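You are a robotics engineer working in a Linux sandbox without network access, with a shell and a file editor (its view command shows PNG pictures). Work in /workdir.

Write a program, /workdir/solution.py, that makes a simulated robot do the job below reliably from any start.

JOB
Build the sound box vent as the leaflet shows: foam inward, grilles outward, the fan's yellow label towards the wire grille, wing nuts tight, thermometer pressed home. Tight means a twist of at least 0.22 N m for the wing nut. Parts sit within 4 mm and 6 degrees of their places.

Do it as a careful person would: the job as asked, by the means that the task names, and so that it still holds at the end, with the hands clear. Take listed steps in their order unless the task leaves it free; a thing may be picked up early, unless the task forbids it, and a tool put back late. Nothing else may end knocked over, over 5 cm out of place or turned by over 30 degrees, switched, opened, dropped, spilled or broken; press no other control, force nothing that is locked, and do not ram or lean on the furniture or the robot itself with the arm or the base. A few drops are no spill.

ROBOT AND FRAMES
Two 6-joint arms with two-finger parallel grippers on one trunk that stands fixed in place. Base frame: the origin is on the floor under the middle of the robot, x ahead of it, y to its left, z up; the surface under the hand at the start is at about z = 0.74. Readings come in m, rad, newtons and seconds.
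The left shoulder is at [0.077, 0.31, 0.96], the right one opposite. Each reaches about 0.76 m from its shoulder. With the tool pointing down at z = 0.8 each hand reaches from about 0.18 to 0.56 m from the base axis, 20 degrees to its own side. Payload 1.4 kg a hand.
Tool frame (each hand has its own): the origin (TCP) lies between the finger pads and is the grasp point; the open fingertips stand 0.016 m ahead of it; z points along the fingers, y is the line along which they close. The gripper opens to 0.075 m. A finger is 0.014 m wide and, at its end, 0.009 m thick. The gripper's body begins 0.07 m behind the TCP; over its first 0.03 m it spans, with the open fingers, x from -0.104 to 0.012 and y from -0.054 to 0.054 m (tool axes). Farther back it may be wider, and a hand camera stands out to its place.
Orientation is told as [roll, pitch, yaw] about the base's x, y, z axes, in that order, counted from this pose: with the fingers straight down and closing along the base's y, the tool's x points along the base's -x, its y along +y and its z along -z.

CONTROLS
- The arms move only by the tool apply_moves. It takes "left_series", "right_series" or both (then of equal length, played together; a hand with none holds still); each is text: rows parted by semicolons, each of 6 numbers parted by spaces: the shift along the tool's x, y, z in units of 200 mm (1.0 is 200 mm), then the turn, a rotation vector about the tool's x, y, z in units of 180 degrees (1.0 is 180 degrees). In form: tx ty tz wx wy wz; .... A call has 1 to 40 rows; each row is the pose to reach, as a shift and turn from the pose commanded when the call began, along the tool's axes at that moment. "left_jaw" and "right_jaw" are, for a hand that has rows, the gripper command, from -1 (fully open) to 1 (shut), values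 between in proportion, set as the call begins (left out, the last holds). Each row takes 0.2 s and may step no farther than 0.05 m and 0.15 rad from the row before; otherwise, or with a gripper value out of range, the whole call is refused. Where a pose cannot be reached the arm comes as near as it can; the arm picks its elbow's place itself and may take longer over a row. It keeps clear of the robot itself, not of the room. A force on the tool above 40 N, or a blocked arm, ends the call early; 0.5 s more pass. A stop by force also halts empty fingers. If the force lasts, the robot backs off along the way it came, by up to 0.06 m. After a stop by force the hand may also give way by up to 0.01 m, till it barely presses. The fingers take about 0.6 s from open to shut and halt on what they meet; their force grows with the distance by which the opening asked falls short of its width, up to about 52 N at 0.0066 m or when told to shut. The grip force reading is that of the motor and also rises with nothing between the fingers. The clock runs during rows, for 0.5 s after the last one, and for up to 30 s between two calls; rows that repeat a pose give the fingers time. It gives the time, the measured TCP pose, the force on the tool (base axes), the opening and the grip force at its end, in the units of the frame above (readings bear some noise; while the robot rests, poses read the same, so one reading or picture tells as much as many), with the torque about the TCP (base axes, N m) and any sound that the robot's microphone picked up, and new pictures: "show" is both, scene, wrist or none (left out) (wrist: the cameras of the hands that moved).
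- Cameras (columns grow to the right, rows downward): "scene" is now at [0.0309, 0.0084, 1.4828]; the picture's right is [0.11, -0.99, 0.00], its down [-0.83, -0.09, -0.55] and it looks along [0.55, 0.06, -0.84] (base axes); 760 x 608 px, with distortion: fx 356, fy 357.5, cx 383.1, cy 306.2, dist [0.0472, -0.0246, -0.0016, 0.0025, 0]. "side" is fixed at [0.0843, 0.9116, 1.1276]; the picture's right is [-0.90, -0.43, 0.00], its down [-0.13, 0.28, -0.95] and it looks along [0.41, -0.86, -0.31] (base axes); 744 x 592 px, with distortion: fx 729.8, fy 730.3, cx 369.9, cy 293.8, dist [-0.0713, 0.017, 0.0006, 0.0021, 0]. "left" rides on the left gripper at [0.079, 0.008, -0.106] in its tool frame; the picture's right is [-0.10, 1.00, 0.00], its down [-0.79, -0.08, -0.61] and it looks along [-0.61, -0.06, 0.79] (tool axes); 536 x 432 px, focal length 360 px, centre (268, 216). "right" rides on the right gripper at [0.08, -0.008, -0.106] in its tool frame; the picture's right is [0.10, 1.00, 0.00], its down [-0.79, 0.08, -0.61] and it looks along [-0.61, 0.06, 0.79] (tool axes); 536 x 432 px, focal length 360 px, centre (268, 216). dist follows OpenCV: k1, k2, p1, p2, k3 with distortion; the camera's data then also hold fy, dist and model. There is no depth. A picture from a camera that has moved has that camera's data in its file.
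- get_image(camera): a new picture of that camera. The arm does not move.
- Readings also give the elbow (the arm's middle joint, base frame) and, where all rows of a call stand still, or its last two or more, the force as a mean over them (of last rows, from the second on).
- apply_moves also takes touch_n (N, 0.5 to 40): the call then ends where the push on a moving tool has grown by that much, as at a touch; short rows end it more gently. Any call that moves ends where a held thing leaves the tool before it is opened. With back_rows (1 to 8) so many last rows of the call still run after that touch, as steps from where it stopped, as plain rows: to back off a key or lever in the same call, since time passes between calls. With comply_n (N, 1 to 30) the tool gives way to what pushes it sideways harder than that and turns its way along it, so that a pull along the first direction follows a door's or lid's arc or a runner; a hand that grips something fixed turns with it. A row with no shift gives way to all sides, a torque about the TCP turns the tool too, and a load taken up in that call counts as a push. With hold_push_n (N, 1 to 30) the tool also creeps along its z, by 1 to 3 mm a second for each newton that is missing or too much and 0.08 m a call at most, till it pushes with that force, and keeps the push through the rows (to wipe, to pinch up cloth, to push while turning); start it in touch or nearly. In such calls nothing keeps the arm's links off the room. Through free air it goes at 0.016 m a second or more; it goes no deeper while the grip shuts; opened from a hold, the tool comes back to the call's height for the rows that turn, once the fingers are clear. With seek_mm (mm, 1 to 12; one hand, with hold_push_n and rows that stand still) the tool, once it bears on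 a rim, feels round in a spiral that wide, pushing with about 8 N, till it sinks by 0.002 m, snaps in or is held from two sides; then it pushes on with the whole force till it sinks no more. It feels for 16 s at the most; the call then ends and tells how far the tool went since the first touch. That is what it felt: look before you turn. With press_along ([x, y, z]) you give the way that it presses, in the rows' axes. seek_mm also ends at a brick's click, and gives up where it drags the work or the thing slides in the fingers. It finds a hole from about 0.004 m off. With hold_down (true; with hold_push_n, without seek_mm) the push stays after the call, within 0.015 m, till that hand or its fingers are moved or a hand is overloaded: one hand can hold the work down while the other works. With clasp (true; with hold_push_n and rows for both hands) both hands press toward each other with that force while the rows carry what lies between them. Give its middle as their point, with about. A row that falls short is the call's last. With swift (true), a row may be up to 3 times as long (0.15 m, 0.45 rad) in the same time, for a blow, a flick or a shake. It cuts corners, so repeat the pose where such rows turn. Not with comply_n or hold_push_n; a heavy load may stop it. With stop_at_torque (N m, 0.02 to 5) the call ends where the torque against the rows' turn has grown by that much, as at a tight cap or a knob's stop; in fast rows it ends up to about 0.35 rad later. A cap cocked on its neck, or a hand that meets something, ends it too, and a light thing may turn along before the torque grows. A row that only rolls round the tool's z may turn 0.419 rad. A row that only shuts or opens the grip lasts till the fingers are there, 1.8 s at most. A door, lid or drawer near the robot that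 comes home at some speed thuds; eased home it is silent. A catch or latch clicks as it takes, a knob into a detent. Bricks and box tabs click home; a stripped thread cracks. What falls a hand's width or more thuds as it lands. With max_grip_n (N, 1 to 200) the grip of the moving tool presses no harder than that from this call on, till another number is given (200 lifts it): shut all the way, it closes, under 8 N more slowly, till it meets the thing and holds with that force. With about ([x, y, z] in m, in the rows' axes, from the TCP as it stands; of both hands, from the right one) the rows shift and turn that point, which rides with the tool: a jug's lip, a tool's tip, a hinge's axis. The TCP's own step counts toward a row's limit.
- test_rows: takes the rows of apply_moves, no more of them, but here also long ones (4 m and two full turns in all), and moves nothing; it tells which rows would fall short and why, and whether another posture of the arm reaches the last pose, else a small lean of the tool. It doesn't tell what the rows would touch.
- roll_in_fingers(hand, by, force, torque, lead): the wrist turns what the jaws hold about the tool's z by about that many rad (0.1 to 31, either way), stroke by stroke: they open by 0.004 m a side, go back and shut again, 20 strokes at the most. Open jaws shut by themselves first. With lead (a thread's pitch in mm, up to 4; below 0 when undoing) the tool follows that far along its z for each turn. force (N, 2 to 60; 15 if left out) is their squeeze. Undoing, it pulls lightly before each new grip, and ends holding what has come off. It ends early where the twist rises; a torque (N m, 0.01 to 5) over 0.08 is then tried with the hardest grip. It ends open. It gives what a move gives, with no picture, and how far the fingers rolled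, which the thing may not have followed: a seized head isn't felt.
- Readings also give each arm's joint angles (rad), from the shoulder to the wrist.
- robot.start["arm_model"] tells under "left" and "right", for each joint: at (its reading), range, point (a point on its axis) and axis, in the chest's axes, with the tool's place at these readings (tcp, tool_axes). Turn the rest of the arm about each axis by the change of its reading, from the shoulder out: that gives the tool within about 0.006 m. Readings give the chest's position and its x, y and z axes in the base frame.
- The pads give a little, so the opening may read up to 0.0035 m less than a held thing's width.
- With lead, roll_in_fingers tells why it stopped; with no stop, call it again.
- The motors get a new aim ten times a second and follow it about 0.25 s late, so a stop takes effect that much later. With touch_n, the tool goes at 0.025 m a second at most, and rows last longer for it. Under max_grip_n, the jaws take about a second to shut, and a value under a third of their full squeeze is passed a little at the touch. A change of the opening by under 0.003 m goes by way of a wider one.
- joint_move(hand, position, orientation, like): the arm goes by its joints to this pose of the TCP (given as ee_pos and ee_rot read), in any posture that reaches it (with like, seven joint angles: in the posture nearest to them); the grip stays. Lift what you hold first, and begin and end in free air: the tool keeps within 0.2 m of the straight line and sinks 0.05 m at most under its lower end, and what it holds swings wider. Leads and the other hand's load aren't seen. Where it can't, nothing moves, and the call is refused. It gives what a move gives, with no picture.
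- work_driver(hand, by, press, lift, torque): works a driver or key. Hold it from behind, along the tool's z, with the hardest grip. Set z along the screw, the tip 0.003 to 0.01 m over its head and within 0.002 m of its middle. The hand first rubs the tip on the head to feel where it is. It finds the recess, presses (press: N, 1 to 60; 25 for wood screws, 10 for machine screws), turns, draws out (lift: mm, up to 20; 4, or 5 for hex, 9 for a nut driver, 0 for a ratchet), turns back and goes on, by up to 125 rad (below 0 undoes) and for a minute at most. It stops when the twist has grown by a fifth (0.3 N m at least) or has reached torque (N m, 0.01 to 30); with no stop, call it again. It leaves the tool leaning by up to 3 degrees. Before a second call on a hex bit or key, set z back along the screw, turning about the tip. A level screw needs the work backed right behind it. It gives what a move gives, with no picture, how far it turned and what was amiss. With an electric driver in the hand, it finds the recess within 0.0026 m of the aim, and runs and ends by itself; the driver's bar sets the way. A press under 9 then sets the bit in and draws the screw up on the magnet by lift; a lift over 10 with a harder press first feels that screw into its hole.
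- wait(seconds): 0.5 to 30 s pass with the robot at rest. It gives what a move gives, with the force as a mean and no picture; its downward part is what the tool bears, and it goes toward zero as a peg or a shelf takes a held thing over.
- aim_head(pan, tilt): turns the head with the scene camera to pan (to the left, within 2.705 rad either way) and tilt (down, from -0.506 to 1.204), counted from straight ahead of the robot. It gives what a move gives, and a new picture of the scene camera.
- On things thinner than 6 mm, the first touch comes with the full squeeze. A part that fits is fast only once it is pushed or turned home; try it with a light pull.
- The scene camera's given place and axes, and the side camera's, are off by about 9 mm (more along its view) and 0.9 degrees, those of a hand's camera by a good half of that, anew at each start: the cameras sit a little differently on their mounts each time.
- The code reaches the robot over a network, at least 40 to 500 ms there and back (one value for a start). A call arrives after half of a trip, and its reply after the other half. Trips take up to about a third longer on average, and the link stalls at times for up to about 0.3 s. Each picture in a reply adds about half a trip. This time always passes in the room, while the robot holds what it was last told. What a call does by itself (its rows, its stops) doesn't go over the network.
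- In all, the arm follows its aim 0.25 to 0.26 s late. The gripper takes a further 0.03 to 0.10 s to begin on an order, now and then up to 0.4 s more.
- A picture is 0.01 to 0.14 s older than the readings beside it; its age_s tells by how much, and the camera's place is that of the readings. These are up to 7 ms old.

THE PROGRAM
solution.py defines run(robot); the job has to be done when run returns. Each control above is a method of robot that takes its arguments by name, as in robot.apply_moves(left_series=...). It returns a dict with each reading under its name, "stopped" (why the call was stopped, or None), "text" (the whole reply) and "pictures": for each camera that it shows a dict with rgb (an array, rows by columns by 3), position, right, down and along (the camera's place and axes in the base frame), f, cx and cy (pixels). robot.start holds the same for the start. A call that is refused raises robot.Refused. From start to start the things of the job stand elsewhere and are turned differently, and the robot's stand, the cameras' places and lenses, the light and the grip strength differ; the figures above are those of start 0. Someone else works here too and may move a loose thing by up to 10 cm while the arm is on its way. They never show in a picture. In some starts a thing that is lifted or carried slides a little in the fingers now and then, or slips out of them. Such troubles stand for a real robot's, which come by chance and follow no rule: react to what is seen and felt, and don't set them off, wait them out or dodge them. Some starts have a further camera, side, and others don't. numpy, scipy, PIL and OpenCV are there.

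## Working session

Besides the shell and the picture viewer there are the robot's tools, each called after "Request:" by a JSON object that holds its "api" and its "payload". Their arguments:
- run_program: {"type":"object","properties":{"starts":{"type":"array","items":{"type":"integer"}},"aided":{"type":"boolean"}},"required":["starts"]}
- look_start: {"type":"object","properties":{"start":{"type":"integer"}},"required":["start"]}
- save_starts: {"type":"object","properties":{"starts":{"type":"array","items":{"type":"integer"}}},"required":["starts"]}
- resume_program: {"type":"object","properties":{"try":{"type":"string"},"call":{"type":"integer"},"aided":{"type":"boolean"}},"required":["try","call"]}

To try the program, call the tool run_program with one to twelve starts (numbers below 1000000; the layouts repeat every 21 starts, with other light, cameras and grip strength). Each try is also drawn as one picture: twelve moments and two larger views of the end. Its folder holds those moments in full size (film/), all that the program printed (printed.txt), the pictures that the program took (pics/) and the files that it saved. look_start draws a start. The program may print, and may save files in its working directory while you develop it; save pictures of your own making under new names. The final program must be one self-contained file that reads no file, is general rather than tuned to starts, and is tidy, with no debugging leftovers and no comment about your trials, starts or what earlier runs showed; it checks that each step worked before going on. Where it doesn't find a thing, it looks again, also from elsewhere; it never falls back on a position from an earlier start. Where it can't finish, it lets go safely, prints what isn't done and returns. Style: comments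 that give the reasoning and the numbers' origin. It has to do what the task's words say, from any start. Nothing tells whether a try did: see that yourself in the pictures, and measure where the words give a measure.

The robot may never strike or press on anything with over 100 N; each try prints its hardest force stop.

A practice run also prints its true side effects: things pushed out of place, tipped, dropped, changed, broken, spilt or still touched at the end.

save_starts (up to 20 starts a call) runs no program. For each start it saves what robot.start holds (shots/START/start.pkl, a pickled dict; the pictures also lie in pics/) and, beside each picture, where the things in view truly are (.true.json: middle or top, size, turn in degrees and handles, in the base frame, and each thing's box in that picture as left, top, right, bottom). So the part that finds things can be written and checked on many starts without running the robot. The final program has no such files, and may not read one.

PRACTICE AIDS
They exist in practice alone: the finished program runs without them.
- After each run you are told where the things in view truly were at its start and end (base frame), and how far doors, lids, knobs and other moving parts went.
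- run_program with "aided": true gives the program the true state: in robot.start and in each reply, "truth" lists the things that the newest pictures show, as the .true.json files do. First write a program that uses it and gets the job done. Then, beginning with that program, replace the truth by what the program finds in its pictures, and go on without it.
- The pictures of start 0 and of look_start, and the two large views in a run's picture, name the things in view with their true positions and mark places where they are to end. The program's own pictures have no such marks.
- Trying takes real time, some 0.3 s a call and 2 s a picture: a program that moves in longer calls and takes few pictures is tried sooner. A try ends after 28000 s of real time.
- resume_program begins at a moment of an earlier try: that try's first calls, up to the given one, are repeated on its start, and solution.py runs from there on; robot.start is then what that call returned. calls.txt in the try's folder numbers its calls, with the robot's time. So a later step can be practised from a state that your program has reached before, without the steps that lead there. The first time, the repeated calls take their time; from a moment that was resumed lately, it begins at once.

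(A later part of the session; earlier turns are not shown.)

```bash
cd /workdir; cat dev/k3.py dev/k4.py
```

```text
# ---------------------------------------------------------------------------------------------
# Keeping clear: boxes against boxes.

def boxes(placed):
    """The poses and half sizes of all boxes of these (poses, shape) pairs."""
    return (np.concatenate([T[..., None, :, :] @ shape.frames for T, shape in placed], -3),
            np.vstack([shape.halves for _, shape in placed]))


def clearance(movers, obstacles, cap=0.04):
    """For each of a row of poses of the moving boxes, their distance from the obstacles, up to `cap`
    (by separating axes, so never overstated; below zero where they overlap)."""
    (frames, half), (back, size) = movers, (inv(obstacles[0]), obstacles[1])
    local = frames[..., :3, 3] @ back[:, :3, :3].reshape(-1, 3).T + back[:, :3, 3].ravel()
    beyond = np.maximum(np.abs(local) - size.ravel(), 0) ** 2
    reach = (np.linalg.norm(half, axis=1)[:, None] + cap) ** 2
    row, mover, other = np.nonzero(beyond[..., 0::3] + beyond[..., 1::3] + beyond[..., 2::3] < reach)
    D = back[other] @ frames[row, mover]
    R = D[:, :3, :3]
    own, fixed = np.swapaxes(R, 1, 2), np.broadcast_to(np.eye(3), R.shape)
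    axes = unit(np.concatenate([fixed, own, np.cross(fixed[:, :, None], own[:, None]).reshape(-1, 9, 3)], 1) + 1e-9)
    apart = np.abs(axes @ D[:, :3, 3:]) - np.abs(axes) @ size[other][..., None] - np.abs(axes @ R) @ half[mover][..., None]
    result = np.full(len(frames), cap)
    np.minimum.at(result, row, apart.max((1, 2), initial=-1))
    return result


# ---------------------------------------------------------------------------------------------
# The arms: where they truly are, and how to bring them to a pose in spite of friction.

OPENING = 0.075
# A finger's cross-sections as the hand's camera shows them: height, front, back, inner and outer face (mm).
FINGER = [(15.6, 8.3, -4.2, 0, 0.6), (9.3, 6.1, -11.1, 0, 4.1), (-9.6, 6.6, -27.2, 0.6, 6.7),
          (-49.9, 6.8, -61, 3.1, 23.2)]


def finger_shape(side):
    rings = [np.array([[f, side * i, z], [b, side * i, z], [f, side * o, z], [b, side * (i + o) / 2, z]])
             for z, f, b, i, o in FINGER]
    return Shape(*[(DARK, np.vstack(pair)) for pair in zip(rings, rings[1:])],
                 box(OTHER, (-88, 10), (2 * side, 27 * side), (-69, -48)))


def finger_bulk(side):
    """The same outline in steps, and at least as thick as the description has the finger's end."""
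    return Shape(*[box(OTHER, (back, 8), (0, side * thick), z) for z, back, thick in (
        ((13, 16), -5, 8), ((8, 13), -11, 8), ((1, 8), -18, 8), ((-10, 1), -27, 8), ((-23, -10), -38, 12), ((-36, -23), -50, 18),
        ((-49, -36), -61, 23), ((-69, -49), -88, 27))])


FINGER_BULK = [finger_bulk(1), finger_bulk(-1)]
HAND_SHAPE = Shape(box(OTHER, (-104, 12), 112, (-100, -66)), rod(OTHER, 66, (-200, -100), (-44, 0), sides=8))
LINK_SHAPES = [None, Shape(box(OTHER, 110, 110, (-40, 300))), Shape(box(OTHER, (-40, 280), 84, (-45, 55))),
               Shape(box(OTHER, (-40, 100), 72, (-110, 30))), None, None]
CAMERA_SHAPE = Shape(box(OTHER, 34, 34, (-32, -2)), box(OTHER, 14, (0, 75), (-70, -20)))
# What each joint's reading may be off by, and how far it rests short of its command (degrees).
JOINT_ERROR = np.array([1.6, 0.7, 0.7, 2.5, 2.2, 4.0]) * DEG
FRICTION = np.array([0.33, 1.25, 0.85, 0.65, 0.65, 0.75]) * DEG
PLAY, JITTER = spread(3.5, 3, 0.6, 0.7), spread(0.6, 0.5, 0.12, 0.16)
HAND_MOUNT = np.array([3 * MM, 3 * MM, 6.5 * MM, 0.3 * DEG, 0.3 * DEG, 0.3 * DEG])
# About how far the hand and its load travel for a radian of each joint (m).
LEVER = np.array([0.45, 0.45, 0.35, 0.28, 0.22, 0.14])


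class Trouble(Exception):
    """A step did not work; whoever catches this looks again and tries anew."""


def camera_pose(data):
    u, _, v = np.linalg.svd(np.stack([data["right"], data["down"], data["along"]], 1))
    return pose(data["position"], u @ v)


def read_pose(reply, hand):
    return pose(reply[hand + "_ee_pos"], Rotation.from_euler("xyz", reply[hand + "_ee_rot"]).as_matrix() @ DOWN)


class Arm:
    def __init__(self, rig, name):
        self.rig, self.name, self.links, world = rig, name, [], rig.world
        for axis, error, shape in zip(JOINT_AXES, JOINT_ERROR, LINK_SHAPES):
            self.links.append(Node(world, "link", (self.links or [None])[-1], None, np.eye(6)[3 + axis] * error, shape))
        self.hand = Node(world, "hand", self.links[-1], None, PLAY, HAND_SHAPE)
        self.fingers = [Node(world, "finger", self.hand, None, np.eye(6)[1] * 0.2 * MM, finger_shape(s)) for s in (1, -1)]
        self.camera = Node(world, "camera", self.hand, None, HAND_MOUNT, CAMERA_SHAPE)
        self.grasp = Node(world, "grasp", self.hand)
        start = rig.robot.start
        self.camera.read = inv(read_pose(start, name)) @ camera_pose(start["pictures"][name])
        self.q = ik(name, read_pose(start, name))[0]
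        self.command = self.q.copy()
        self.lag = np.array([-FRICTION, FRICTION])
        self.held, self.jaw = None, OPENING
        self.update(start)

    def update(self, reply):
        q = ik(self.name, read_pose(reply, self.name))[0]
        moved = np.abs(q - self.q).max()
        self.hand.fade(math.exp(-moved / (50 * DEG)), PLAY)
        self.hand.loosen(JITTER * min(moved / (0.3 * DEG), 1))
        self.q, self.width = q, reply[self.name + "_grip_width"]
        self.force = np.array(reply[self.name + "_wrist_force"])
        for node, T in zip(self.links + [self.hand], arm_links(self.name, q)):
            node.read = T
        for node, side in zip(self.fingers, (1, -1)):
            node.read = pose([0, side * self.width / 2, 0])

    @property
    def pose(self):
        return self.hand.pose

    @property
    def offsets(self):
        return np.array([rotvec(link.T[:3, :3])[axis] for link, axis in zip(self.links, JOINT_AXES)])

    def solve(self, T):
        """The joint readings at which the tool truly has the poses T, and the room left to the joints' ends."""
        return ik(self.name, T @ inv(self.hand.T), self.offsets)

    def parts(self, T, opening):
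        """The hand's parts, as (poses, shape) pairs, with the tool at the poses T."""
        fingers = [(T @ flat_pose(0, side * opening / 2, 0, 0), shape) for side, shape in zip((1, -1), FINGER_BULK)]
        return [(T, HAND_SHAPE), (T @ self.camera.read, CAMERA_SHAPE), *fingers]

    def boxes(self, q, opening=None):
        """The boxes of the arm at a row of joint readings: as it is now, or empty with this opening."""
        links = chain(self.name, q + self.offsets)
        T = links[-1] @ self.hand.T
        placed = [(link, shape) for link, shape in zip(links, LINK_SHAPES) if shape]
        if opening is None:
            opening = max(self.width, self.jaw)
            if self.held:
                placed.append((T @ inv(self.pose) @ self.held.pose, self.held.shape))
        return boxes(placed + self.parts(T, opening))

    def route(self, goal, obstacles, margin=0.025):
        """A joint path to the goal: straight up, along the straight joint line raised over whatever
        is in its way, and straight down. On a table higher is safer, so no search is needed."""
        line = np.linspace(self.q, goal, 3 + int(np.linalg.norm((goal - self.q) * LEVER) / 0.03))
        tools, layers, stuck = fk(self.name, line + self.offsets) @ self.hand.T, [line], False
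        for height in np.arange(1, 19) * 0.015:
            q, room = self.solve(up(height) @ tools)
            # Where the tool cannot rise as it is turned, the shoulder alone lifts it on.
            stuck = stuck | (room < 0.02)
            layers.append(np.where(stuck[:, None], layers[-1] - np.eye(6)[1] * 0.015 / LEVER[1], q))
        layers = np.array(layers)
        room = clearance(self.boxes(layers.reshape(-1, 6)), obstacles, margin).reshape(len(layers), -1)
        # The other hand may be overhead; then the way must stay lower.
        for top in (19, 12, 7, 3, 1):
            least = np.minimum.accumulate(room[top - 1::-1])[::-1]
            need = (least >= least[-1] - 0.001).argmax(0)
            if least[-1].min() > 0.006 and all(room[:need[k] + 1, k].min() > min(room[0, k] - 0.005, 0.003) for k in (0, -1)):
                break
        else:
            raise Trouble("no free way")
        n = np.arange(len(line))
        level = np.max([np.interp(n, [i, j], need[[i, j]], 0, 0) for i, j in itertools.combinations(n, 2)], 0)
        across = [[np.interp(level[k], range(len(layers)), joint) for joint in layers[:, k].T] for k in n]
        # The arm follows 0.25 s late, so it rests at the two corners not to cut them.
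        return list(np.vstack([layers[need[0]:0:-2, 0][::-1], across[0 if need[0] else 1:], layers[need[-1]:0:-2, -1], line[-1:]]))

    def send(self, commands, jaw=None, step=0.04, **options):
        """Play joint commands as rows, split where a row would step too far."""
        path = [self.command]
        for q in commands:
            for count in itertools.count(1):
                part = np.linspace(path[-1], q, count + 1)
                poses = fk(self.name, part)
                steps = gap(poses[:-1], poses[1:])
                if np.linalg.norm(steps[:, :3], axis=1).max() <= step and np.linalg.norm(steps[:, 3:], axis=1).max() <= 0.14:
                    break
            path += list(part[1:])
        if jaw is not None:
            self.jaw = jaw
            options[self.name + "_jaw"] = float(np.clip(1 - 2 * jaw / OPENING, -1, 1))
        for first in range(1, len(path), 40):
            part = np.array(path[first:first + 40])
            rows = gap(fk(self.name, self.command), fk(self.name, part)) / np.repeat([0.2, math.pi], 3)
            options[self.name + "_series"] = "; ".join(" ".join("%.6f" % v for v in row) for row in rows)
            reply = self.rig.call("apply_moves", **options)
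            self.command = self.q.copy() if reply["stopped"] else part[-1]
            if reply["stopped"]:
                break
            if "hold_push_n" in options or "out of reach" in reply["text"]:
                self.resync()
        return reply

    def follow(self, path, learn=True, **options):
        """Move the joints' readings along a path: each command runs ahead of its joint by the friction
        in the way it goes. In free air, that friction is learnt from where the joints come to rest."""
        commands, last, ahead, way = [], self.q, self.command - self.q, np.full(6, -1)
        for q in path:
            moves = np.abs(q - last) > 0.04 * DEG
            way, last = np.where(moves, q > last, way), np.where(moves, q, last)
            ahead = np.where(moves, self.lag[way, range(6)], ahead)
            commands.append(np.clip(last + ahead, Q_LOW + 0.002, Q_HIGH - 0.002))
        reply = self.send(commands, **options)
        if reply["stopped"] and (learn or "left the tool" in reply["stopped"]):
            raise Trouble(reply["stopped"])
        for j in np.flatnonzero((way >= 0) & learn):
            self.lag[way[j], j] += 0.4 * np.clip(self.command[j] - self.q[j] - self.lag[way[j], j], -0.6 * DEG, 0.6 * DEG)
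        return reply

    def glide(self, T, step=0.012, **options):
        """Move the tool to T along a straight line."""
        way = gap(self.pose, T)
        count = 2 + int(max(np.linalg.norm(way[:3]) / step, np.linalg.norm(way[3:]) / 0.1))
        q, room = self.solve(self.pose @ nudge(np.linspace(0, 1, count + 1)[1:, None] * way))
        if room.min() < -0.01:
            raise Trouble("out of reach")
        return self.follow(list(q), **options)

    def home_in(self, T, within, point=(0, 0, 0), tries=5):
        """Glide to T, and go on correcting until a point that rides with the tool is that near its place."""
        for _ in range(tries):
            miss = gap(self.pose, T)
            if max(np.linalg.norm(miss[:3] + np.cross(miss[3:], point)), 0.06 * np.linalg.norm(miss[3:])) < within:
                break
            self.glide(T)

    def resync(self):
        """Make the command known again, after a call in which the robot moved it by itself."""
        T = fk(self.name, self.q)
        self.command = self.q.copy()
        self.rig.call("joint_move", hand=self.name, position=T[:3, 3].tolist(),
                      orientation=Rotation.from_matrix(T[:3, :3] @ DOWN).as_euler("xyz").tolist())

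    def relax(self):
        """Stop pressing: command each joint into the middle of its friction."""
        self.send([self.q + self.lag.mean(0)])

    def seek(self, width=5, force=8):
        """Feel for a hole in a spiral, pressing straight down."""
        down = fk(self.name, self.command)[:3, :3].T @ [0, 0, -1]
        self.send([self.command] * 2, hold_push_n=force, seek_mm=width, press_along=down.tolist())

    def set_jaw(self, opening, **options):
        return self.send([self.command] * 2, jaw=opening, **options)


class Rig:
    """The robot and the belief about it and the room."""

    def __init__(self, robot):
        self.robot, self.world = robot, World()
        self.head = Node(self.world, "camera", None, None, 1.8 * HAND_MOUNT)
        self.arms = {name: Arm(self, name) for name in SIDE}

    def call(self, control, **arguments):
        reply = getattr(self.robot, control)(**arguments)
        if "left_ee_pos" in reply:
            for arm in self.arms.values():
                arm.update(reply)
        return reply

    def picture(self, camera):
        data = self.call("get_image", camera=camera)["pictures"][camera]
        if camera in self.arms:
            return Picture(data, self.arms[camera].camera)
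        self.head.read = camera_pose(data)
        return Picture(data, self.head)


# ---------------------------------------------------------------------------------------------
# Finding the things.

def sweep(attitudes, spots, yaws):
    """Every attitude (a pose at the table's origin), at every spot (x, y), turned by every yaw."""
    turned = (pose(R=turn(2, np.asarray(yaws, float)))[:, None] @ np.array(attitudes)).reshape(-1, 4, 4)
    return (pose(np.insert(np.asarray(spots, float), 2, 0, axis=1))[:, None] @ turned).reshape(-1, 4, 4)


def patch(middle, radius, step):
    line = np.arange(-round(radius / step), round(radius / step) + 1) * step
    grid = np.stack(np.meshgrid(line, line), -1).reshape(-1, 2)
    return grid[np.linalg.norm(grid, axis=1) <= radius + 1e-6] + middle[:2]


def resting(shape, R, level):
    """The pose with attitude R at which a shape's lowest corner lies at the given level."""
    return pose([0, 0, level - (shape.corners @ R.T)[:, 2].min()], R)


def attitudes(kind, level=TABLE_Z):
    """The ways in which a thing can rest on a flat surface."""
    ways = [0]
    if kind == "leaflet":
        return [pose([0, 0, level], turn(1, LEAFLET_LEAN))]
    if kind == "thermometer":
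        ways = [10, 35, 60, 95, 180]
    elif kind in SEATS:
        ways = [0, 90] if kind in ("baffle", "filter") else [0, 90, -90]
    return [resting(SHAPES[kind], turn(0, a * DEG), level) for a in ways]


GROUND = Shape(box(GREEN, 4000, 4000, (-200, 0)))
SEATED = spread(0.4, 0.2, 0.7, 0.6)
BOARDS = ("rack", "tray", "floor", "lid")
COMES_ON = dict(baffle="rack", fan="tray", thermometer="tray")
# What gives a thing away in a picture: a material, about how high that lies (mm), and how finely to search (mm).
SIGNS = dict(rack=(BLUE, 60, 12), leaflet=(PAPER, 0, 25), tray=(WOOD, 38, 15), floor=(WOOD, 18, 15), lid=(WOOD, 9, 15),
             fan=(DARK, 35, 12), baffle=(DARK, 40, 8), filter=(BLUE, 30, 10), louvre=(WOOD, 20, 12), grille=(WOOD, 20, 12),
             wall=(WOOD, 20, 15), buffer=(DARK, 7, 4), nut=(METAL, 8, 4), thermometer=(CHROME, 15, 6))
TWINS = {"tray": (90, 180, 270), "floor": (180,), "lid": (180,), "fan": (180,)}


def middle(thing):
    return carry(thing.pose, thing.shape.centre)


class Room:
    def __init__(self, rig):
        self.rig, self.world, self.things = rig, rig.world, {}

    def add(self, kind, parent=None, T=None, sigma=None):
        thing = Node(self.world, kind, parent, pose([0, 0, -5]) if T is None else T, sigma, SHAPES[kind])
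        self.things.setdefault(kind, []).append(thing)
        return thing

    def at_rest(self, without=()):
        return [thing for things in self.things.values() for thing in things
                if thing.name != "leaflet" and not any(node in without for node in thing.line)]

    def obstacles(self, without=(), arm=None):
        """The boxes of the table, of all things but these and what rides on them, and of an arm."""
        frames, half = boxes([(up(TABLE_Z), GROUND)] + [(thing.pose, thing.shape) for thing in self.at_rest(without) + self.things["leaflet"]])
        if arm:
            more = arm.boxes(arm.q)
            frames, half = np.vstack([frames, more[0]]), np.vstack([half, more[1] + 0.01])
        return frames, half

    def on_level(self, picture, pixels, z):
        origin, rays = picture.camera.pose[:3, 3], picture.rays(np.asarray(pixels, float))
        return (origin + rays * (z - origin[2]) / np.minimum(rays[:, 2:], -1e-3))[:, :2]

    def find_table(self, picture):
        green = cv2.morphologyEx((picture.suits[..., GREEN] > 0.6).astype(np.uint8), cv2.MORPH_OPEN, np.ones((3, 3)))
        _, labels, stats, _ = cv2.connectedComponentsWithStats(cv2.dilate(green, np.ones((25, 25))))
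        # The rim is drawn in by 5 px (12 mm), about what the camera's own error may put it out by.
        green = cv2.erode(green, np.ones((11, 11))) * (labels == 1 + stats[1:, cv2.CC_STAT_AREA].argmax())
        pixels = np.argwhere(green)[::3, ::-1]
        rim = cv2.approxPolyDP(cv2.convexHull(pixels.astype(np.int32)), 2, True)[:, 0]
        self.outline = self.on_level(picture, rim, TABLE_Z)
        corners = np.array([[x, y, z] for x, y in self.outline / MM for z in (-30, 0)], float)
        self.table = Node(self.world, "table", None, pose([0, 0, TABLE_Z]), None, Shape((GREEN, corners)))

    def on_table(self, spots, margin):
        sides = self.table.shape.planes[np.abs(self.table.shape.planes[:, 2]) < 0.5]
        return spots[(spots @ sides[:, :2].T + sides[:, 3]).max(1) < -margin]

    def ground(self, spots, without=None):
        """The height of the table, or of the board that lies there, at each spot."""
        level = np.full(len(spots), TABLE_Z)
        for board in self.at_rest([without]):
            if board.name in BOARDS:
                corners = board.shape.corners[:8]
                local = carry(inv(board.pose), np.insert(spots, 2, board.pose[2, 3], axis=1))[:, :2]
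                over = ((local > corners.min(0)[:2]) & (local < corners.max(0)[:2])).all(1)
                level = np.where(over, np.maximum(level, board.pose[2, 3] + corners[:, 2].max()), level)
        return level

    def slots(self, kind):
        """The slots, as (board, pose on it), in which a panel of this kind can stand."""
        rack, floor = self.things["rack"][0], self.things["floor"][0]
        if kind == "wall":
            found = [(rack, at) for at in RACKED[kind]] + [(floor, at) for at in SEATS[kind]]
        elif kind == "fan":
            found = [(floor, at) for at in SEATS[kind]]
        else:
            found = [(rack, at) for at in RACK_BAFFLES + RACKED["filter"] + RACKED["louvre"] + RACKED["grille"]]
            found += [(floor, at) for at in SEATS[kind] + [(x, y, 0) for x in (-30, 0, 30) for _, y, _ in SEATS["wall"]]]
        return [(board, place(x, y, yaw + a)) for board, (x, y, yaw) in found for a in (0, 180)]

    def odd_spots(self, picture, thing):
        """Spots on the table under pixels that have the thing's colour and that nothing known accounts for."""
        material, height, step = SIGNS[thing.name]
        mask = cv2.morphologyEx((picture.suits[..., material] > 0.5).astype(np.uint8), cv2.MORPH_OPEN, np.ones((3, 3)))
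        pixels, found = np.argwhere(mask)[:, ::-1], []
        hidden = [node for node in self.world.nodes if thing in node.line]
        levels = np.unique(self.ground(patch(self.outline.mean(0), 0.8, 0.08), thing).round(2))
        for level in [TABLE_Z] if thing.name in BOARDS + ("leaflet",) else levels:
            z = level + height * MM
            spots = np.unique(np.round(self.on_level(picture, pixels, z) / (step * MM)), axis=0) * step * MM
            spots = self.on_table(spots, 0.005)
            if thing.name not in BOARDS + ("leaflet",):
                spots = spots[np.abs(self.ground(spots, thing) - level) < 0.007]
            seen = picture.project(np.insert(spots, 2, z, axis=1))
            known = self.world.cast(picture.camera.pose[:3, 3], picture.rays(seen), hidden)[2]
            found.append(spots[picture.suit(seen, known) < 0.5])
        return np.vstack(found)

    def find(self, picture, thing, near=None):
        """Find a thing, with what rides on it, anywhere or within 15 cm of a point. Returns the match's merit."""
        kind, shape, spots = thing.name, thing.shape, self.odd_spots(picture, thing)
        board = kind in BOARDS + ("leaflet",)
        if near is not None:
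            spots = np.vstack([spots[np.linalg.norm(spots - near[:2], axis=1) < 0.15], patch(near, 0.01, 0.01)])
        if not len(spots):
            return 0
        poses = sweep(attitudes(kind), spots, np.arange(0, 360, 7.5 if board else 15) * DEG)
        if not board:
            poses[:, :2, 3] -= carry(poses, shape.centre)[:, :2] - poses[:, :2, 3]
            poses[:, 2, 3] += self.ground(carry(poses, shape.centre)[:, :2], thing) - TABLE_Z
        # A panel mostly stands, best of all in a slot, and a part mostly lies near the board that it comes on.
        bonus, slots = 0.3 * (poses[:, 2, 2] > 0.9) * (kind in SEATS), self.slots(kind) if kind in SEATS else []
        for holder, T in slots:
            if near is None or np.linalg.norm((holder.pose @ T)[:2, 3] - near[:2]) < 0.15:
                poses, bonus = np.vstack([poses, [holder.pose @ T]]), np.append(bonus, 0.5)
        if kind in COMES_ON:
            bonus -= 2 * np.maximum(np.linalg.norm(poses[:, :3, 3] - middle(self.things[COMES_ON[kind]][0]), axis=1) - 0.3, 0)
        if not board:
            # No guess may lie within another thing, or a seated panel would be taken for its lost twin.
            centres = carry(poses, shape.centre)
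            free = np.all([node.shape.distance(carry(inv(node.pose), centres)) > 0.002 for node in self.at_rest([thing])], 0)
            poses, bonus = poses[free], bonus[free]
        riders = {node: node.shape for node in self.at_rest() if node.parent is thing}
        thing.shape = Shape(*shape.solids, *[solid for node in riders for solid in node.shape.moved(node.T)])
        for node in riders:
            node.shape = None
        sigma = spread(8, 0.3, 0.05, 2.5) if board else spread(0.6 * SIGNS[kind][2], 0.5, 0.3, 8)
        if kind == "thermometer":
            sigma = spread(4, 1.5, 7, 8)
        merit = hunt(self.world, picture, thing, poses, sigma, 6 if near is None else 4, bonus, TWINS.get(kind, ()))
        for node, own in {**riders, thing: shape}.items():
            node.shape = own
        for holder, T in slots:
            if (np.abs(gap(holder.pose @ T, thing.pose)) < spread(6, 3, 5, 8)).all():
                thing.put(holder, T, SEATED)
        say("   find", kind, bool(thing.parent), merit, *self.world.note, len(poses), middle(thing) * 1e3, thing.pose[:3, 2], yaw_of(thing.pose) / DEG)
        return merit

    def survey(self, picture):
        """Find all things in the head's picture, the large ones first."""
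        self.find_table(picture)
        for kind, contents in (("rack", RACKED), ("leaflet", {}), ("tray", ON_TRAY), ("floor", {}), ("lid", {})):
            board = self.add(kind)
            for name, places in contents.items():
                for at in places:
                    self.add(name, board, place(*at), SEATED if kind == "rack" else spread(1.5, 0.1, 0.1, 2))
            self.find(picture, board)
        for kind in ("fan", "baffle", "baffle", "baffle", "thermometer"):
            self.find(picture, self.add(kind))
```

```bash
cd /workdir; cat dev/k5.py dev/k7.py dev/e9.py dev/xlog.py
```

```text
# ---------------------------------------------------------------------------------------------
# Choosing grips, hands and places to regrip.

X, Y, Z = np.eye(3)
# The corners of a fingertip, in the tool's axes (mm).
TIP = np.array([[8.3, 0, 15.6], [-4.2, 0, 15.6], [-11.1, 0, 9.3]])
Grip = collections.namedtuple("Grip", "pose width cost")


def pinch(point, across, toward, depth=0.0):
    """The tool's pose (from mm) closing along `across`, the fingers pointing along `toward`,
    with the point that far ahead of the TCP."""
    return pose((point - depth * toward) * MM, np.stack([np.cross(across, toward), across, toward], -1))


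def slant(degrees, way=X):
    """Straight down, leant towards a level direction."""
    return way * math.sin(degrees * DEG) - Z * math.cos(degrees * DEG)


def tip_pinch(across, tilt):
    """A pinch of a small thing that stands on its origin, the fingertips 1.5 mm above its base."""
    T = pinch(np.zeros(3), across, slant(tilt, np.cross(Z, across)))
    tips = carry(T, TIP * MM)
    return pose(-tips[:2].mean(0) * [1, 1, 0] + (1.5 * MM - tips[:, 2].min()) * Z) @ T


def heading(degrees):
    return turn(2, degrees * DEG) @ X


@functools.cache
def grips(kind, dragging=False):
    """The ways to hold a thing, in its own axes, as arrays. The cost says how little a way is liked."""
    low, high = SHAPES[kind].corners.min(0) / MM, SHAPES[kind].corners.max(0) / MM
    ways = []
    for flip, tilt in itertools.product((1, -1), range(-64, 65, 8)):
        lean = (tilt / 45) ** 2
        if kind in SEATS:
            # By the top edge, deep enough for the whole pad (it ends 10 mm behind the TCP).
            for x in range(-96, 97, 12) if kind == "wall" else (-20, 0, 20):
                point = np.array([x, (low[1] + high[1]) / 2, high[2] - 12])
                ways.append((pinch(point, flip * Y, slant(tilt)), high[1] - low[1], lean + abs(x) / 150))
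        if abs(tilt) > 40:
            continue
        if kind == "baffle":
            # Across its width, which is the only way when it lies flat.
            for z, side in itertools.product((45, 70), (-88, 0, 88)):
                ways.append((pinch(z * Z, flip * X, slant(side + tilt, Y), 8), 60, 1.5))
        if kind == "floor":
            # By the web between a wall's slot and the board's edge.
            ways += [(pinch(y * Y + 9 * Z, flip * Y, slant(tilt)), 22.1, lean) for y in (-74, 74)]
        if kind == "lid" and not dragging:
            ways.append((pinch(np.array([-3, 0, 28]), flip * Y, slant(tilt)), 20.4, lean))
        if kind == "lid" and dragging:
            # Leaning across the handle, one fingertip at its foot and the other over its far edge.
            for roll in range(-39, 40, 3):
                R = turn(0, roll * DEG)
                width = 20.4 * R[1, 1] + 19 * abs(R[2, 1])
                tips = np.array([-3, 0, 10]) - np.sign(roll) * (10.2 * Y - width / 2 * R @ Y)
                ways.append((pinch(tips, flip * R @ Y, R @ slant(tilt), 15), width, 3 * lean + abs(roll) / 15))
        if kind == "buffer":
            ways += [(tip_pinch(flip * heading(a), tilt), 22, lean) for a in range(0, 180, 20)]
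        if kind == "nut":
            # By the hub, the wings standing out between the fingers.
            ways.append((tip_pinch(flip * Y, tilt), 14, 3 * lean))
        if kind == "thermometer":
            for a, side in itertools.product(range(0, 180, 30), (0, 90, 180, 270)):
                across = flip * heading(a)
                ways.append((pinch(6 * Z, across, slant(side + tilt, np.cross(Z, across)), 11), 37, lean / 4))
    poses, widths, costs = map(np.array, zip(*ways))
    return Grip(poses, widths * MM, costs)


class Seat:
    """A place for a thing: a pose on a parent; how deep the thing sinks in after its first touch; how far
    aside (along its y) it comes down; and how far (rad) the hand must be able to turn it there."""

    def __init__(self, parent, T, depth=0.0, aside=0.0, twist=0.0, cost=0.0):
        self.parent, self.T, self.depth, self.aside, self.twist, self.cost = parent, T, depth, aside, twist, cost

    @property
    def pose(self):
        return self.parent.pose @ self.T


def opening_for(width):
    return np.minimum(width + 0.014, OPENING)


def hover(shape, T, obstacles):
    """How far a thing must rise from T to be 12 mm above whatever stands within 20 mm of it."""
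    heights = np.arange(0.012, 0.2, 0.004)
    room = clearance(boxes([(up(heights) @ T, shape)]), obstacles, 0.02)
    return next((h for k, h in enumerate(heights) if (room[k:] >= np.minimum(0.02, 0.0115 + heights[k:] - h)).all()), 0.2)


def rise(thing, T, tool):
    """How far the tool must rise for its fingertips to be 15 mm above the thing at T (the floor's studs aside)."""
    corners = thing.shape.corners[:8 if thing.name == "floor" else None]
    return np.maximum(carry(T, corners)[..., 2].max(-1)[..., None] + 0.031 - tool[..., 2, 3], 0.02)


def strain(room):
    """The cost of a posture by the room (rad) it leaves to the joints' ends; 0.03 is kept for corrections."""
    return np.where(room > 0.03, 0.012 / (np.abs(room - 0.03) + 0.01), np.inf)


class Planner:
    """Finds the hand, the grip and the stops on the way that bring a thing to one of its goals."""

    def __init__(self, room, thing, holder=None, dragging=False):
        self.room, self.thing, self.holder, self.dragging = room, thing, holder, dragging
        self.arms, self.around = list(room.rig.arms.values()), room.obstacles([thing])
        self.ways = grips(thing.name, dragging)
        if holder:
            present = inv(thing.pose) @ holder.pose, holder.width, 0
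            self.ways = Grip(*(np.concatenate([[v], rest]) for v, rest in zip(present, self.ways)))

    def grip(self, number):
        return Grip(*(v[number] for v in self.ways))

    def costs(self, arm, seat, exact):
        """The cost of each grip at a seat (None: where the thing is), by reach and (exact) by clearance."""
        thing, ways = self.thing, self.ways
        present = (np.arange(len(ways.cost)) == 0) & bool(self.holder)
        if self.holder and not seat:
            return np.where(present & (arm is self.holder), 0, np.inf)
        place = seat.pose if seat else thing.pose
        tools = place @ ways.pose
        lift = rise(thing, place, tools)
        if exact and not self.dragging:
            lift = np.maximum(lift, hover(thing.shape, place, self.around))
        (low, room), (high, more) = arm.solve(tools), arm.solve(up(lift) @ tools)
        room = np.minimum(room, more)
        if seat and seat.twist:
            turned = place @ pose(R=turn(2, np.linspace(0, seat.twist, 7)))[:, None] @ ways.pose
            room = np.minimum(room, arm.solve(turned)[1].min(0))
        cost = np.where((tools[:, 2, 2] < 0) & ~(present & (arm is not self.holder)), strain(room), np.inf)
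        ok = np.flatnonzero(np.isfinite(cost))
        if exact and len(ok):
            opening = opening_for(ways.width[ok])
            spare = np.min([clearance(arm.boxes(q[ok], opening), self.around, 0.02) for q in (low, (low + high) / 2, high)], 0)
            if not self.dragging:
                own = clearance(arm.boxes(low[ok], opening), boxes([(place, thing.shape)]), 0.02)
                spare = np.where((own > 0) | present[ok], spare, -1)
            cost[ok] += np.where(spare > 0, 0.003 / (np.abs(spare) + 0.001), np.inf)
        return cost

    def leg(self, goals, rests=()):
        """The first leg (arm, grip, seat) of the cheapest way, putting the thing down on the rests to regrip
        where need be. Clearance, which takes long, is reckoned only for the places that the best way uses."""
        seats = [None, *goals, *rests]
        fees = np.array([np.inf] + [seat.cost for seat in seats[1:]])
        cost = np.array([[self.costs(arm, seat, False) for seat in seats] for arm in self.arms])
        checked = set()
        while True:
            to_go = np.where(np.arange(len(seats)) <= len(goals), 0, np.inf)
            for _ in range(3):
                arriving = cost + (to_go + fees)[:, None]
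                total = cost + (arriving.min(1) + self.ways.cost + 2)[:, None]
                to_go = np.minimum(to_go, total.min((0, 2)))
            if np.isinf(total[:, 0]).all():
                return None
            legs, at = [], 0
            while not 0 < at <= len(goals):
                a, g = np.unravel_index(total[:, at].argmin(), total[:, at].shape)
                legs.append((a, g, at, at := arriving[a, :, g].argmin()))
            unchecked = {(a, p) for a, _, *ends in legs for p in ends} - checked
            if not unchecked:
                a, g, _, p = legs[0]
                say("  plan", self.thing.name, [(self.arms[a].name, self.ways.pose[g, :3, 3] * 1e3, self.ways.pose[g, :3, 2], p) for a, g, _, p in legs], total[:, 0].min(), len(checked))
                return self.arms[a], self.grip(g), seats[p]
            for a, p in unchecked:
                cost[a, p] = self.costs(self.arms[a], seats[p], True)
            checked |= unchecked

    def meeting(self, goals):
        """A hand-over on the way to a goal: the giver and its grip, the taker and its grip, and the thing's pose in the air."""
        arms, ways, random = self.arms, self.ways, self.room.world.random
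        first = np.array([self.costs(arm, None, True) for arm in arms]) + ways.cost
        last = np.min([[self.costs(arm, seat, True) for arm in arms] for seat in goals], 0) + ways.cost
        pairs = []
        for a, g in np.argwhere(first < np.sort(first.ravel())[min(60, first.size - 1)]):
            h = np.flatnonzero(np.isfinite(last[1 - a]))
            giving = boxes(arms[a].parts(ways.pose[g], opening_for(ways.width[g])))
            spare = np.min([clearance(boxes(arms[1 - a].parts(ways.pose[h] @ up(-back), opening_for(ways.width[h]))), giving, 0.02)
                            for back in (0, 0.02)], 0)
            pairs += [(first[a, g] + last[1 - a, k] + 0.01 / s, a, g, k) for k, s in zip(h, spare) if s > 0.003]
        airs = pose(random.uniform([0.27, -0.15, 0.9], [0.45, 0.15, 1.1], (6000, 3)), Rotation.random(6000, random).as_matrix())
        for _, a, g, h in sorted(pairs)[:40]:
            (q, room), (p, more) = [arm.solve(airs @ ways.pose[k] @ up(np.array([[0], [-0.06]]))) for arm, k in ((arms[a], g), (arms[1 - a], h))]
            room = np.minimum(room, more).min(0)
            for k in np.argsort(-room)[:12]:
                giving, taking = arms[a].boxes(q[:1, k], ways.width[g]), arms[1 - a].boxes(p[:, k], opening_for(ways.width[h]))
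                if room[k] > 0.15 and min(clearance(both, self.around).min() for both in (giving, taking)) > 0.03 \
                        and (clearance(taking, (giving[0][0], giving[1])) > [0.002, 0.025]).all():
                    say("  meeting", arms[a].name, ways.pose[g, :3, 1:3].T, ways.pose[h, :3, 1:3].T, airs[k, :3, 3] * 1e3, room[k], q[0, k] / DEG, p[0, k] / DEG)
                    return arms[a], self.grip(g), arms[1 - a], self.grip(h), airs[k]
        return None


class Job(Hands):
    def survey(self):
        for name, arm in self.arms.items():
            raised = up(max(0, 0.97 - arm.pose[2, 3])) @ arm.pose
            arm.follow([ik(name, raised)[0], ik(name, park_pose(name))[0]], jaw=OPENING)
        self.rig.call("aim_head", pan=0.0, tilt=0.95)
        self.room.survey(self.rig.picture("scene"))
        self.floor, self.lid = self.room.things["floor"][0], self.room.things["lid"][0]

    def calibrate(self):
        for name in ("right", "left"):
            arm = self.arms[name]
            for point, far in ((self.floor.pose[:3, 3], 0.34), (self.room.things["tray" if name == "right" else "rack"][0].pose[:3, 3], 0.3)):
                self.view(arm, point, far)
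                self.glance(arm)

    def draw_near(self):
        x, y = self.floor.pose[:2, 3]
        if x > 0.39:
            self.drag(self.floor, 0.37, [y, y - 0.01, y + 0.01])

    def seats(self, kind, k, both=False):
        x, y, yaw = SEATS[kind][k]
        return [Seat(self.floor, place(x, y, yaw + a), TAB * MM, -0.003 * (kind == "wall")) for a in ((0, 180) if both else (0,))]

    def rests(self, thing):
        """Free places where a thing can be put down to be gripped anew: slots first, since a panel stands safe there."""
        room, kind, yaws = self.room, thing.name, np.arange(0, 360, 30)
        rack = room.things["rack"][0]
        seats = [Seat(board, T, TAB * MM) for board, T in room.slots(kind)] if kind in SEATS else []
        if kind in ("buffer", "nut"):
            seats += [Seat(self.lid, place(x, y, yaw, LID)) for x in (-70, 0, 70) for y in (-55, 55) for yaw in yaws[::12 if kind == "buffer" else 1]]
        elif kind != "lid":
            way = attitudes(kind, 0)[-1 if kind == "thermometer" else 0]
            spots = room.on_table(patch(np.array([0.42, 0]), 0.6, 0.07), 0.06)
            for board, at in ((room.table, spots[spots[:, 0] < 0.55]), (rack, [(x, 0.086) for x in (-0.08, 0, 0.08)])):
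                seats += [Seat(board, T, cost=1.5) for T in sweep([way], at, yaws * DEG)]
        # The thing must fit there, with 25 mm to spare where it stands free.
        poses = np.array([up(seat.depth + (0.002 if seat.depth else 0.025)) @ seat.pose for seat in seats]).reshape(-1, 4, 4)
        spares = clearance(boxes([(poses, thing.shape)]), room.obstacles([thing]))
        return [seat for seat, spare in zip(seats, spares) if spare > (0.0015 if seat.depth else 0.024)]

    def panel(self, kind, k):
        self.bring(self.room.things[kind][k], self.seats(kind, k, kind in ("baffle", "filter")), self.rests)

    def wall(self, k):
        near = min(self.seats("wall", 0) + self.seats("wall", 1), key=lambda seat: seat.pose[0, 3] * (1 - 2 * k))
        self.bring(self.room.things["wall"][k], [near], self.rests)

    def close_lid(self):
        self.locate(self.lid)
        seat = Seat(self.floor, place(0, 0, 0, TALL), (STUD_TOP - TALL) * MM)
        for _ in range(3):
            if Planner(self.room, self.lid).leg([seat]):
                break
            y = self.lid.pose[1, 3]
            self.drag(self.lid, 0.5, [y + math.copysign(d, y) for d in (0.04, 0.02, 0, -0.02)], 6)
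        self.bring(self.lid, [seat], self.rests)

    def studs(self, kind, height, twist=0.0):
        """Seats on each stud that has no such part yet, with the part's foot that high above the floor."""
        taken = [middle(thing) for thing in self.room.things[kind] if thing.parent is self.floor]
        return [Seat(self.floor, place(x, y, yaw, height), (STUD_TOP - height) * MM, twist=twist) for x, y in STUDS for yaw in range(0, 360, 20 if twist else 360)
                if all(np.linalg.norm(carry(self.floor.pose, np.array([x, y, height]) * MM) - p) > 0.05 for p in taken)]

    def buffer(self, k):
        self.bring(self.room.things["buffer"][k], self.studs("buffer", TALL + LID), self.rests)

    def nut(self, k):
        self.bring(self.room.things["nut"][k], self.studs("nut", STUD_TOP - 4, -math.pi), self.rests)

    def thermometer(self):
        thing = self.room.things["thermometer"][0]
        self.bring(thing, [Seat(self.lid, place(*PROBE_HOLE, yaw, LID + 4), 0.026) for yaw in range(0, 360, 30)], self.rests)

    def steps(self):
        P = functools.partial
        return [self.survey, self.calibrate, self.draw_near] + [P(self.panel, "baffle", k) for k in (2, 1, 0)] + [
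            P(self.panel, "fan", 0), P(self.panel, "filter", 0), P(self.panel, "louvre", 0), P(self.panel, "grille", 0),
            P(self.wall, 0), P(self.wall, 1), self.close_lid] + [
            P(self.buffer, k) for k in range(4)] + [P(self.nut, k) for k in range(4)] + [self.thermometer]
def _tr(job, arm, name='wing nut'):
    R = job.rig.robot; c = arm.pose[:3, 3]
    t = min([t for t in R.truth if name in t['name']], key=lambda t: np.linalg.norm(t['centre'] - c), default=None)
    f = [t for t in R.truth if 'vent lid' in t['name']]
    say('   TRUE', t and (np.array(t['centre']) * 1e3, t['yaw'], t['tilt']), f and (np.array(f[0]['centre']) * 1e3, f[0]['yaw']))
def _turn(job, arm, axis, angle, drop, **o):
    a = np.linspace(0, 1, int(abs(angle) / 0.13) + 2)[1:]
    T = axis @ pose(np.outer(a, [0, 0, -drop]), turn(2, a * angle)) @ inv(axis) @ arm.pose
    q, room = arm.solve(T); r = arm.follow(list(q), learn=False, **o)
    d = gap(T[-1], arm.pose)
    say('   turned', angle / DEG, room.min(), d[:3] * 1e3, d[3:] / DEG, arm.force, np.array(r[arm.name + '_wrist_torque']) * 100, arm.width)
    return r
def _screw(job, arm, seat):
    thing = arm.held
    def aim(h): return up(h) @ seat.pose @ inv(thing.pose) @ arm.pose
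    def rep(w): say('   ' + w, gap(seat.pose, thing.pose)[:3] * 1e3, gap(seat.pose, thing.pose)[3:] / DEG, arm.force)
    job.travel(arm, aim(0.02)); job.sight_held(arm)
    arm.home_in(aim(0.011), 0.001, tries=2); job.sight_held(arm); _tr(job, arm)
    arm.home_in(aim(0.008), 0.0007, tries=3); rep('over')
    arm.glide(aim(-0.006), 0.003, learn=False); rep('down'); job.glance(arm); _tr(job, arm)
    arm.seek(4, 5); rep('sought'); job.glance(arm); _tr(job, arm)
    axis = seat.pose; grip = inv(thing.pose) @ arm.pose
    for k in range(4):
        _turn(job, arm, axis, -math.pi, 0.002, stop_at_torque=0.4); rep('after'); job.glance(arm); _tr(job, arm)
        if k < 1:
            _turn(job, arm, axis, math.pi, 0.0); rep('back'); job.glance(arm); _tr(job, arm); continue
        arm.relax(); arm.set_jaw(0.05)
        if arm.held: thing.hang(job.floor, SEATED); arm.held = None
        job.glance(arm); _tr(job, arm)
        _turn(job, arm, axis, math.pi, 0.0)
        job.glance(arm); _tr(job, arm)
        arm.set_jaw(0); say('   width', arm.width)
    arm.set_jaw(0.05)
def _exp(job):
    job.bring(job.room.things["nut"][0], job.studs("nut", STUD_TOP - 4, -math.pi), job.rests, functools.partial(_screw, job))
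_steps = Job.steps
Job.steps = lambda s: _steps(s)[:2] + [functools.partial(_exp, s)]


# ---- development only ----
import pickle, time, traceback, io, zlib, types, os
np.set_printoptions(suppress=True, linewidth=250, precision=2)
def _f(x):
    if isinstance(x, (float, np.floating)): return '%.4g' % x if abs(x) < .1 else '%.2f' % x
    if isinstance(x, np.ndarray): return '[' + ' '.join('%.1f' % v for v in x.ravel()) + ']'
    if isinstance(x, (tuple, list)): return '(' + ' '.join(map(_f, x)) + ')'
    return str(x)
def say(*a):
    with open('out.txt', 'a') as f: print(*map(_f, a), file=f)
class Logged:
    def __init__(s, robot, n=0):
        s.r = robot; s.start = robot.start; s.Refused = robot.Refused; s.n = n; s.truth = {}; s.log = []; s.note(robot.start)
    def note(s, o):
        if 'truth' in o and o.get('pictures'): s.truth = o['truth']
    def __getattr__(s, name):
        def f(**k):
            s.n += 1; o = getattr(s.r, name)(**k); s.note(o)
            s.log.append((s.n, name, k, {a: b for a, b in o.items() if a != 'pictures'}))
            if o.get('pictures'): s.pic = o['pictures']
            for key in o:
                if 'reach' in key or 'sound' in key or 'heard' in key or key == 'stopped' and o[key]: say('   !!', s.n, key, str(o[key])[:150])
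            return o
        return f
_known = lambda: {**{'shape ' + k: v for k, v in SHAPES.items()}, **{k: v for k, v in globals().items() if isinstance(v, type) and v.__module__ == Rig.__module__}}
def dumps(job):
    ids = {id(v): k for k, v in _known().items()}; ids[id(job.rig.robot)] = 'robot'
    class P(pickle.Pickler):
        def persistent_id(s, o): return ids.get(id(o))
    b = io.BytesIO(); P(b).dump(job); return zlib.compress(b.getvalue(), 1)
def loads(b, robot=None):
    known = _known(); known['robot'] = robot or 'robot'
    class U(pickle.Unpickler):
        def persistent_load(s, k): return known[k]
    return U(io.BytesIO(zlib.decompress(b))).load()
def snap(job, picture, thing=None):
    R = job.rig.robot; cam = [k for k, a in job.arms.items() if a.camera is picture.camera] or ['scene']
    open('snap_%03d.pkl' % R.n, 'wb').write(pickle.dumps((cam[0], {k: cv2.imencode('.png', v)[1] if k == 'rgb' else v for k, v in R.pic[cam[0]].items()}, dumps(job))))
    say('      @%d' % R.n) if thing is None else None
NAMES = dict(floor='vent floor', lid='vent lid', baffle='foam baffle', fan='cooling fan', filter='blue dust filter', louvre='louvre panel', grille='wire grille panel', wall='side wall', buffer='rubber buffer', nut='wing nut', thermometer='thermometer')
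def tell(job, thing):
    tr = [t for t in job.rig.robot.truth if NAMES[thing.name] in t['name']]
    if tr:
        c = carry(thing.pose, thing.shape.centre); t = min(tr, key=lambda t: np.linalg.norm(t['centre'] - c))
        say('   truth', thing.name, np.array(t['centre']) * 1e3, t['yaw'], t['tilt'], 'belief off', (c - t['centre']) * 1e3)
def run(robot):
    first = 0
    if RESUME:
        R = Logged(robot, RESUME[1]); first, b = pickle.load(open('/workdir/runs/%s/state_%03d.pkl' % RESUME, 'rb')); job = loads(b, R)
        for a in job.arms.values(): a.update(robot.start) if 'left_ee_pos' in robot.start else 0; a.hand.loosen(PLAY); a.resync()
        job.floor.loosen(spread(3, 0, 0, 1))
    else:
        R = Logged(robot); job = Job(R)
    try:
        for k, step in list(enumerate(job.steps()))[first:LAST]:
            open('state_%03d.pkl' % R.n, 'wb').write(pickle.dumps((k, dumps(job))))
            say('== step', k, getattr(step, 'args', ''), 'call', R.n, 'cpu', time.process_time())
            step()
        open('state_%03d.pkl' % R.n, 'wb').write(pickle.dumps((LAST, dumps(job)))); say('== end call', R.n)
    except Exception:
        say(traceback.format_exc())
    finally:
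        pickle.dump(R.log, open('log.pkl', 'wb'))
```

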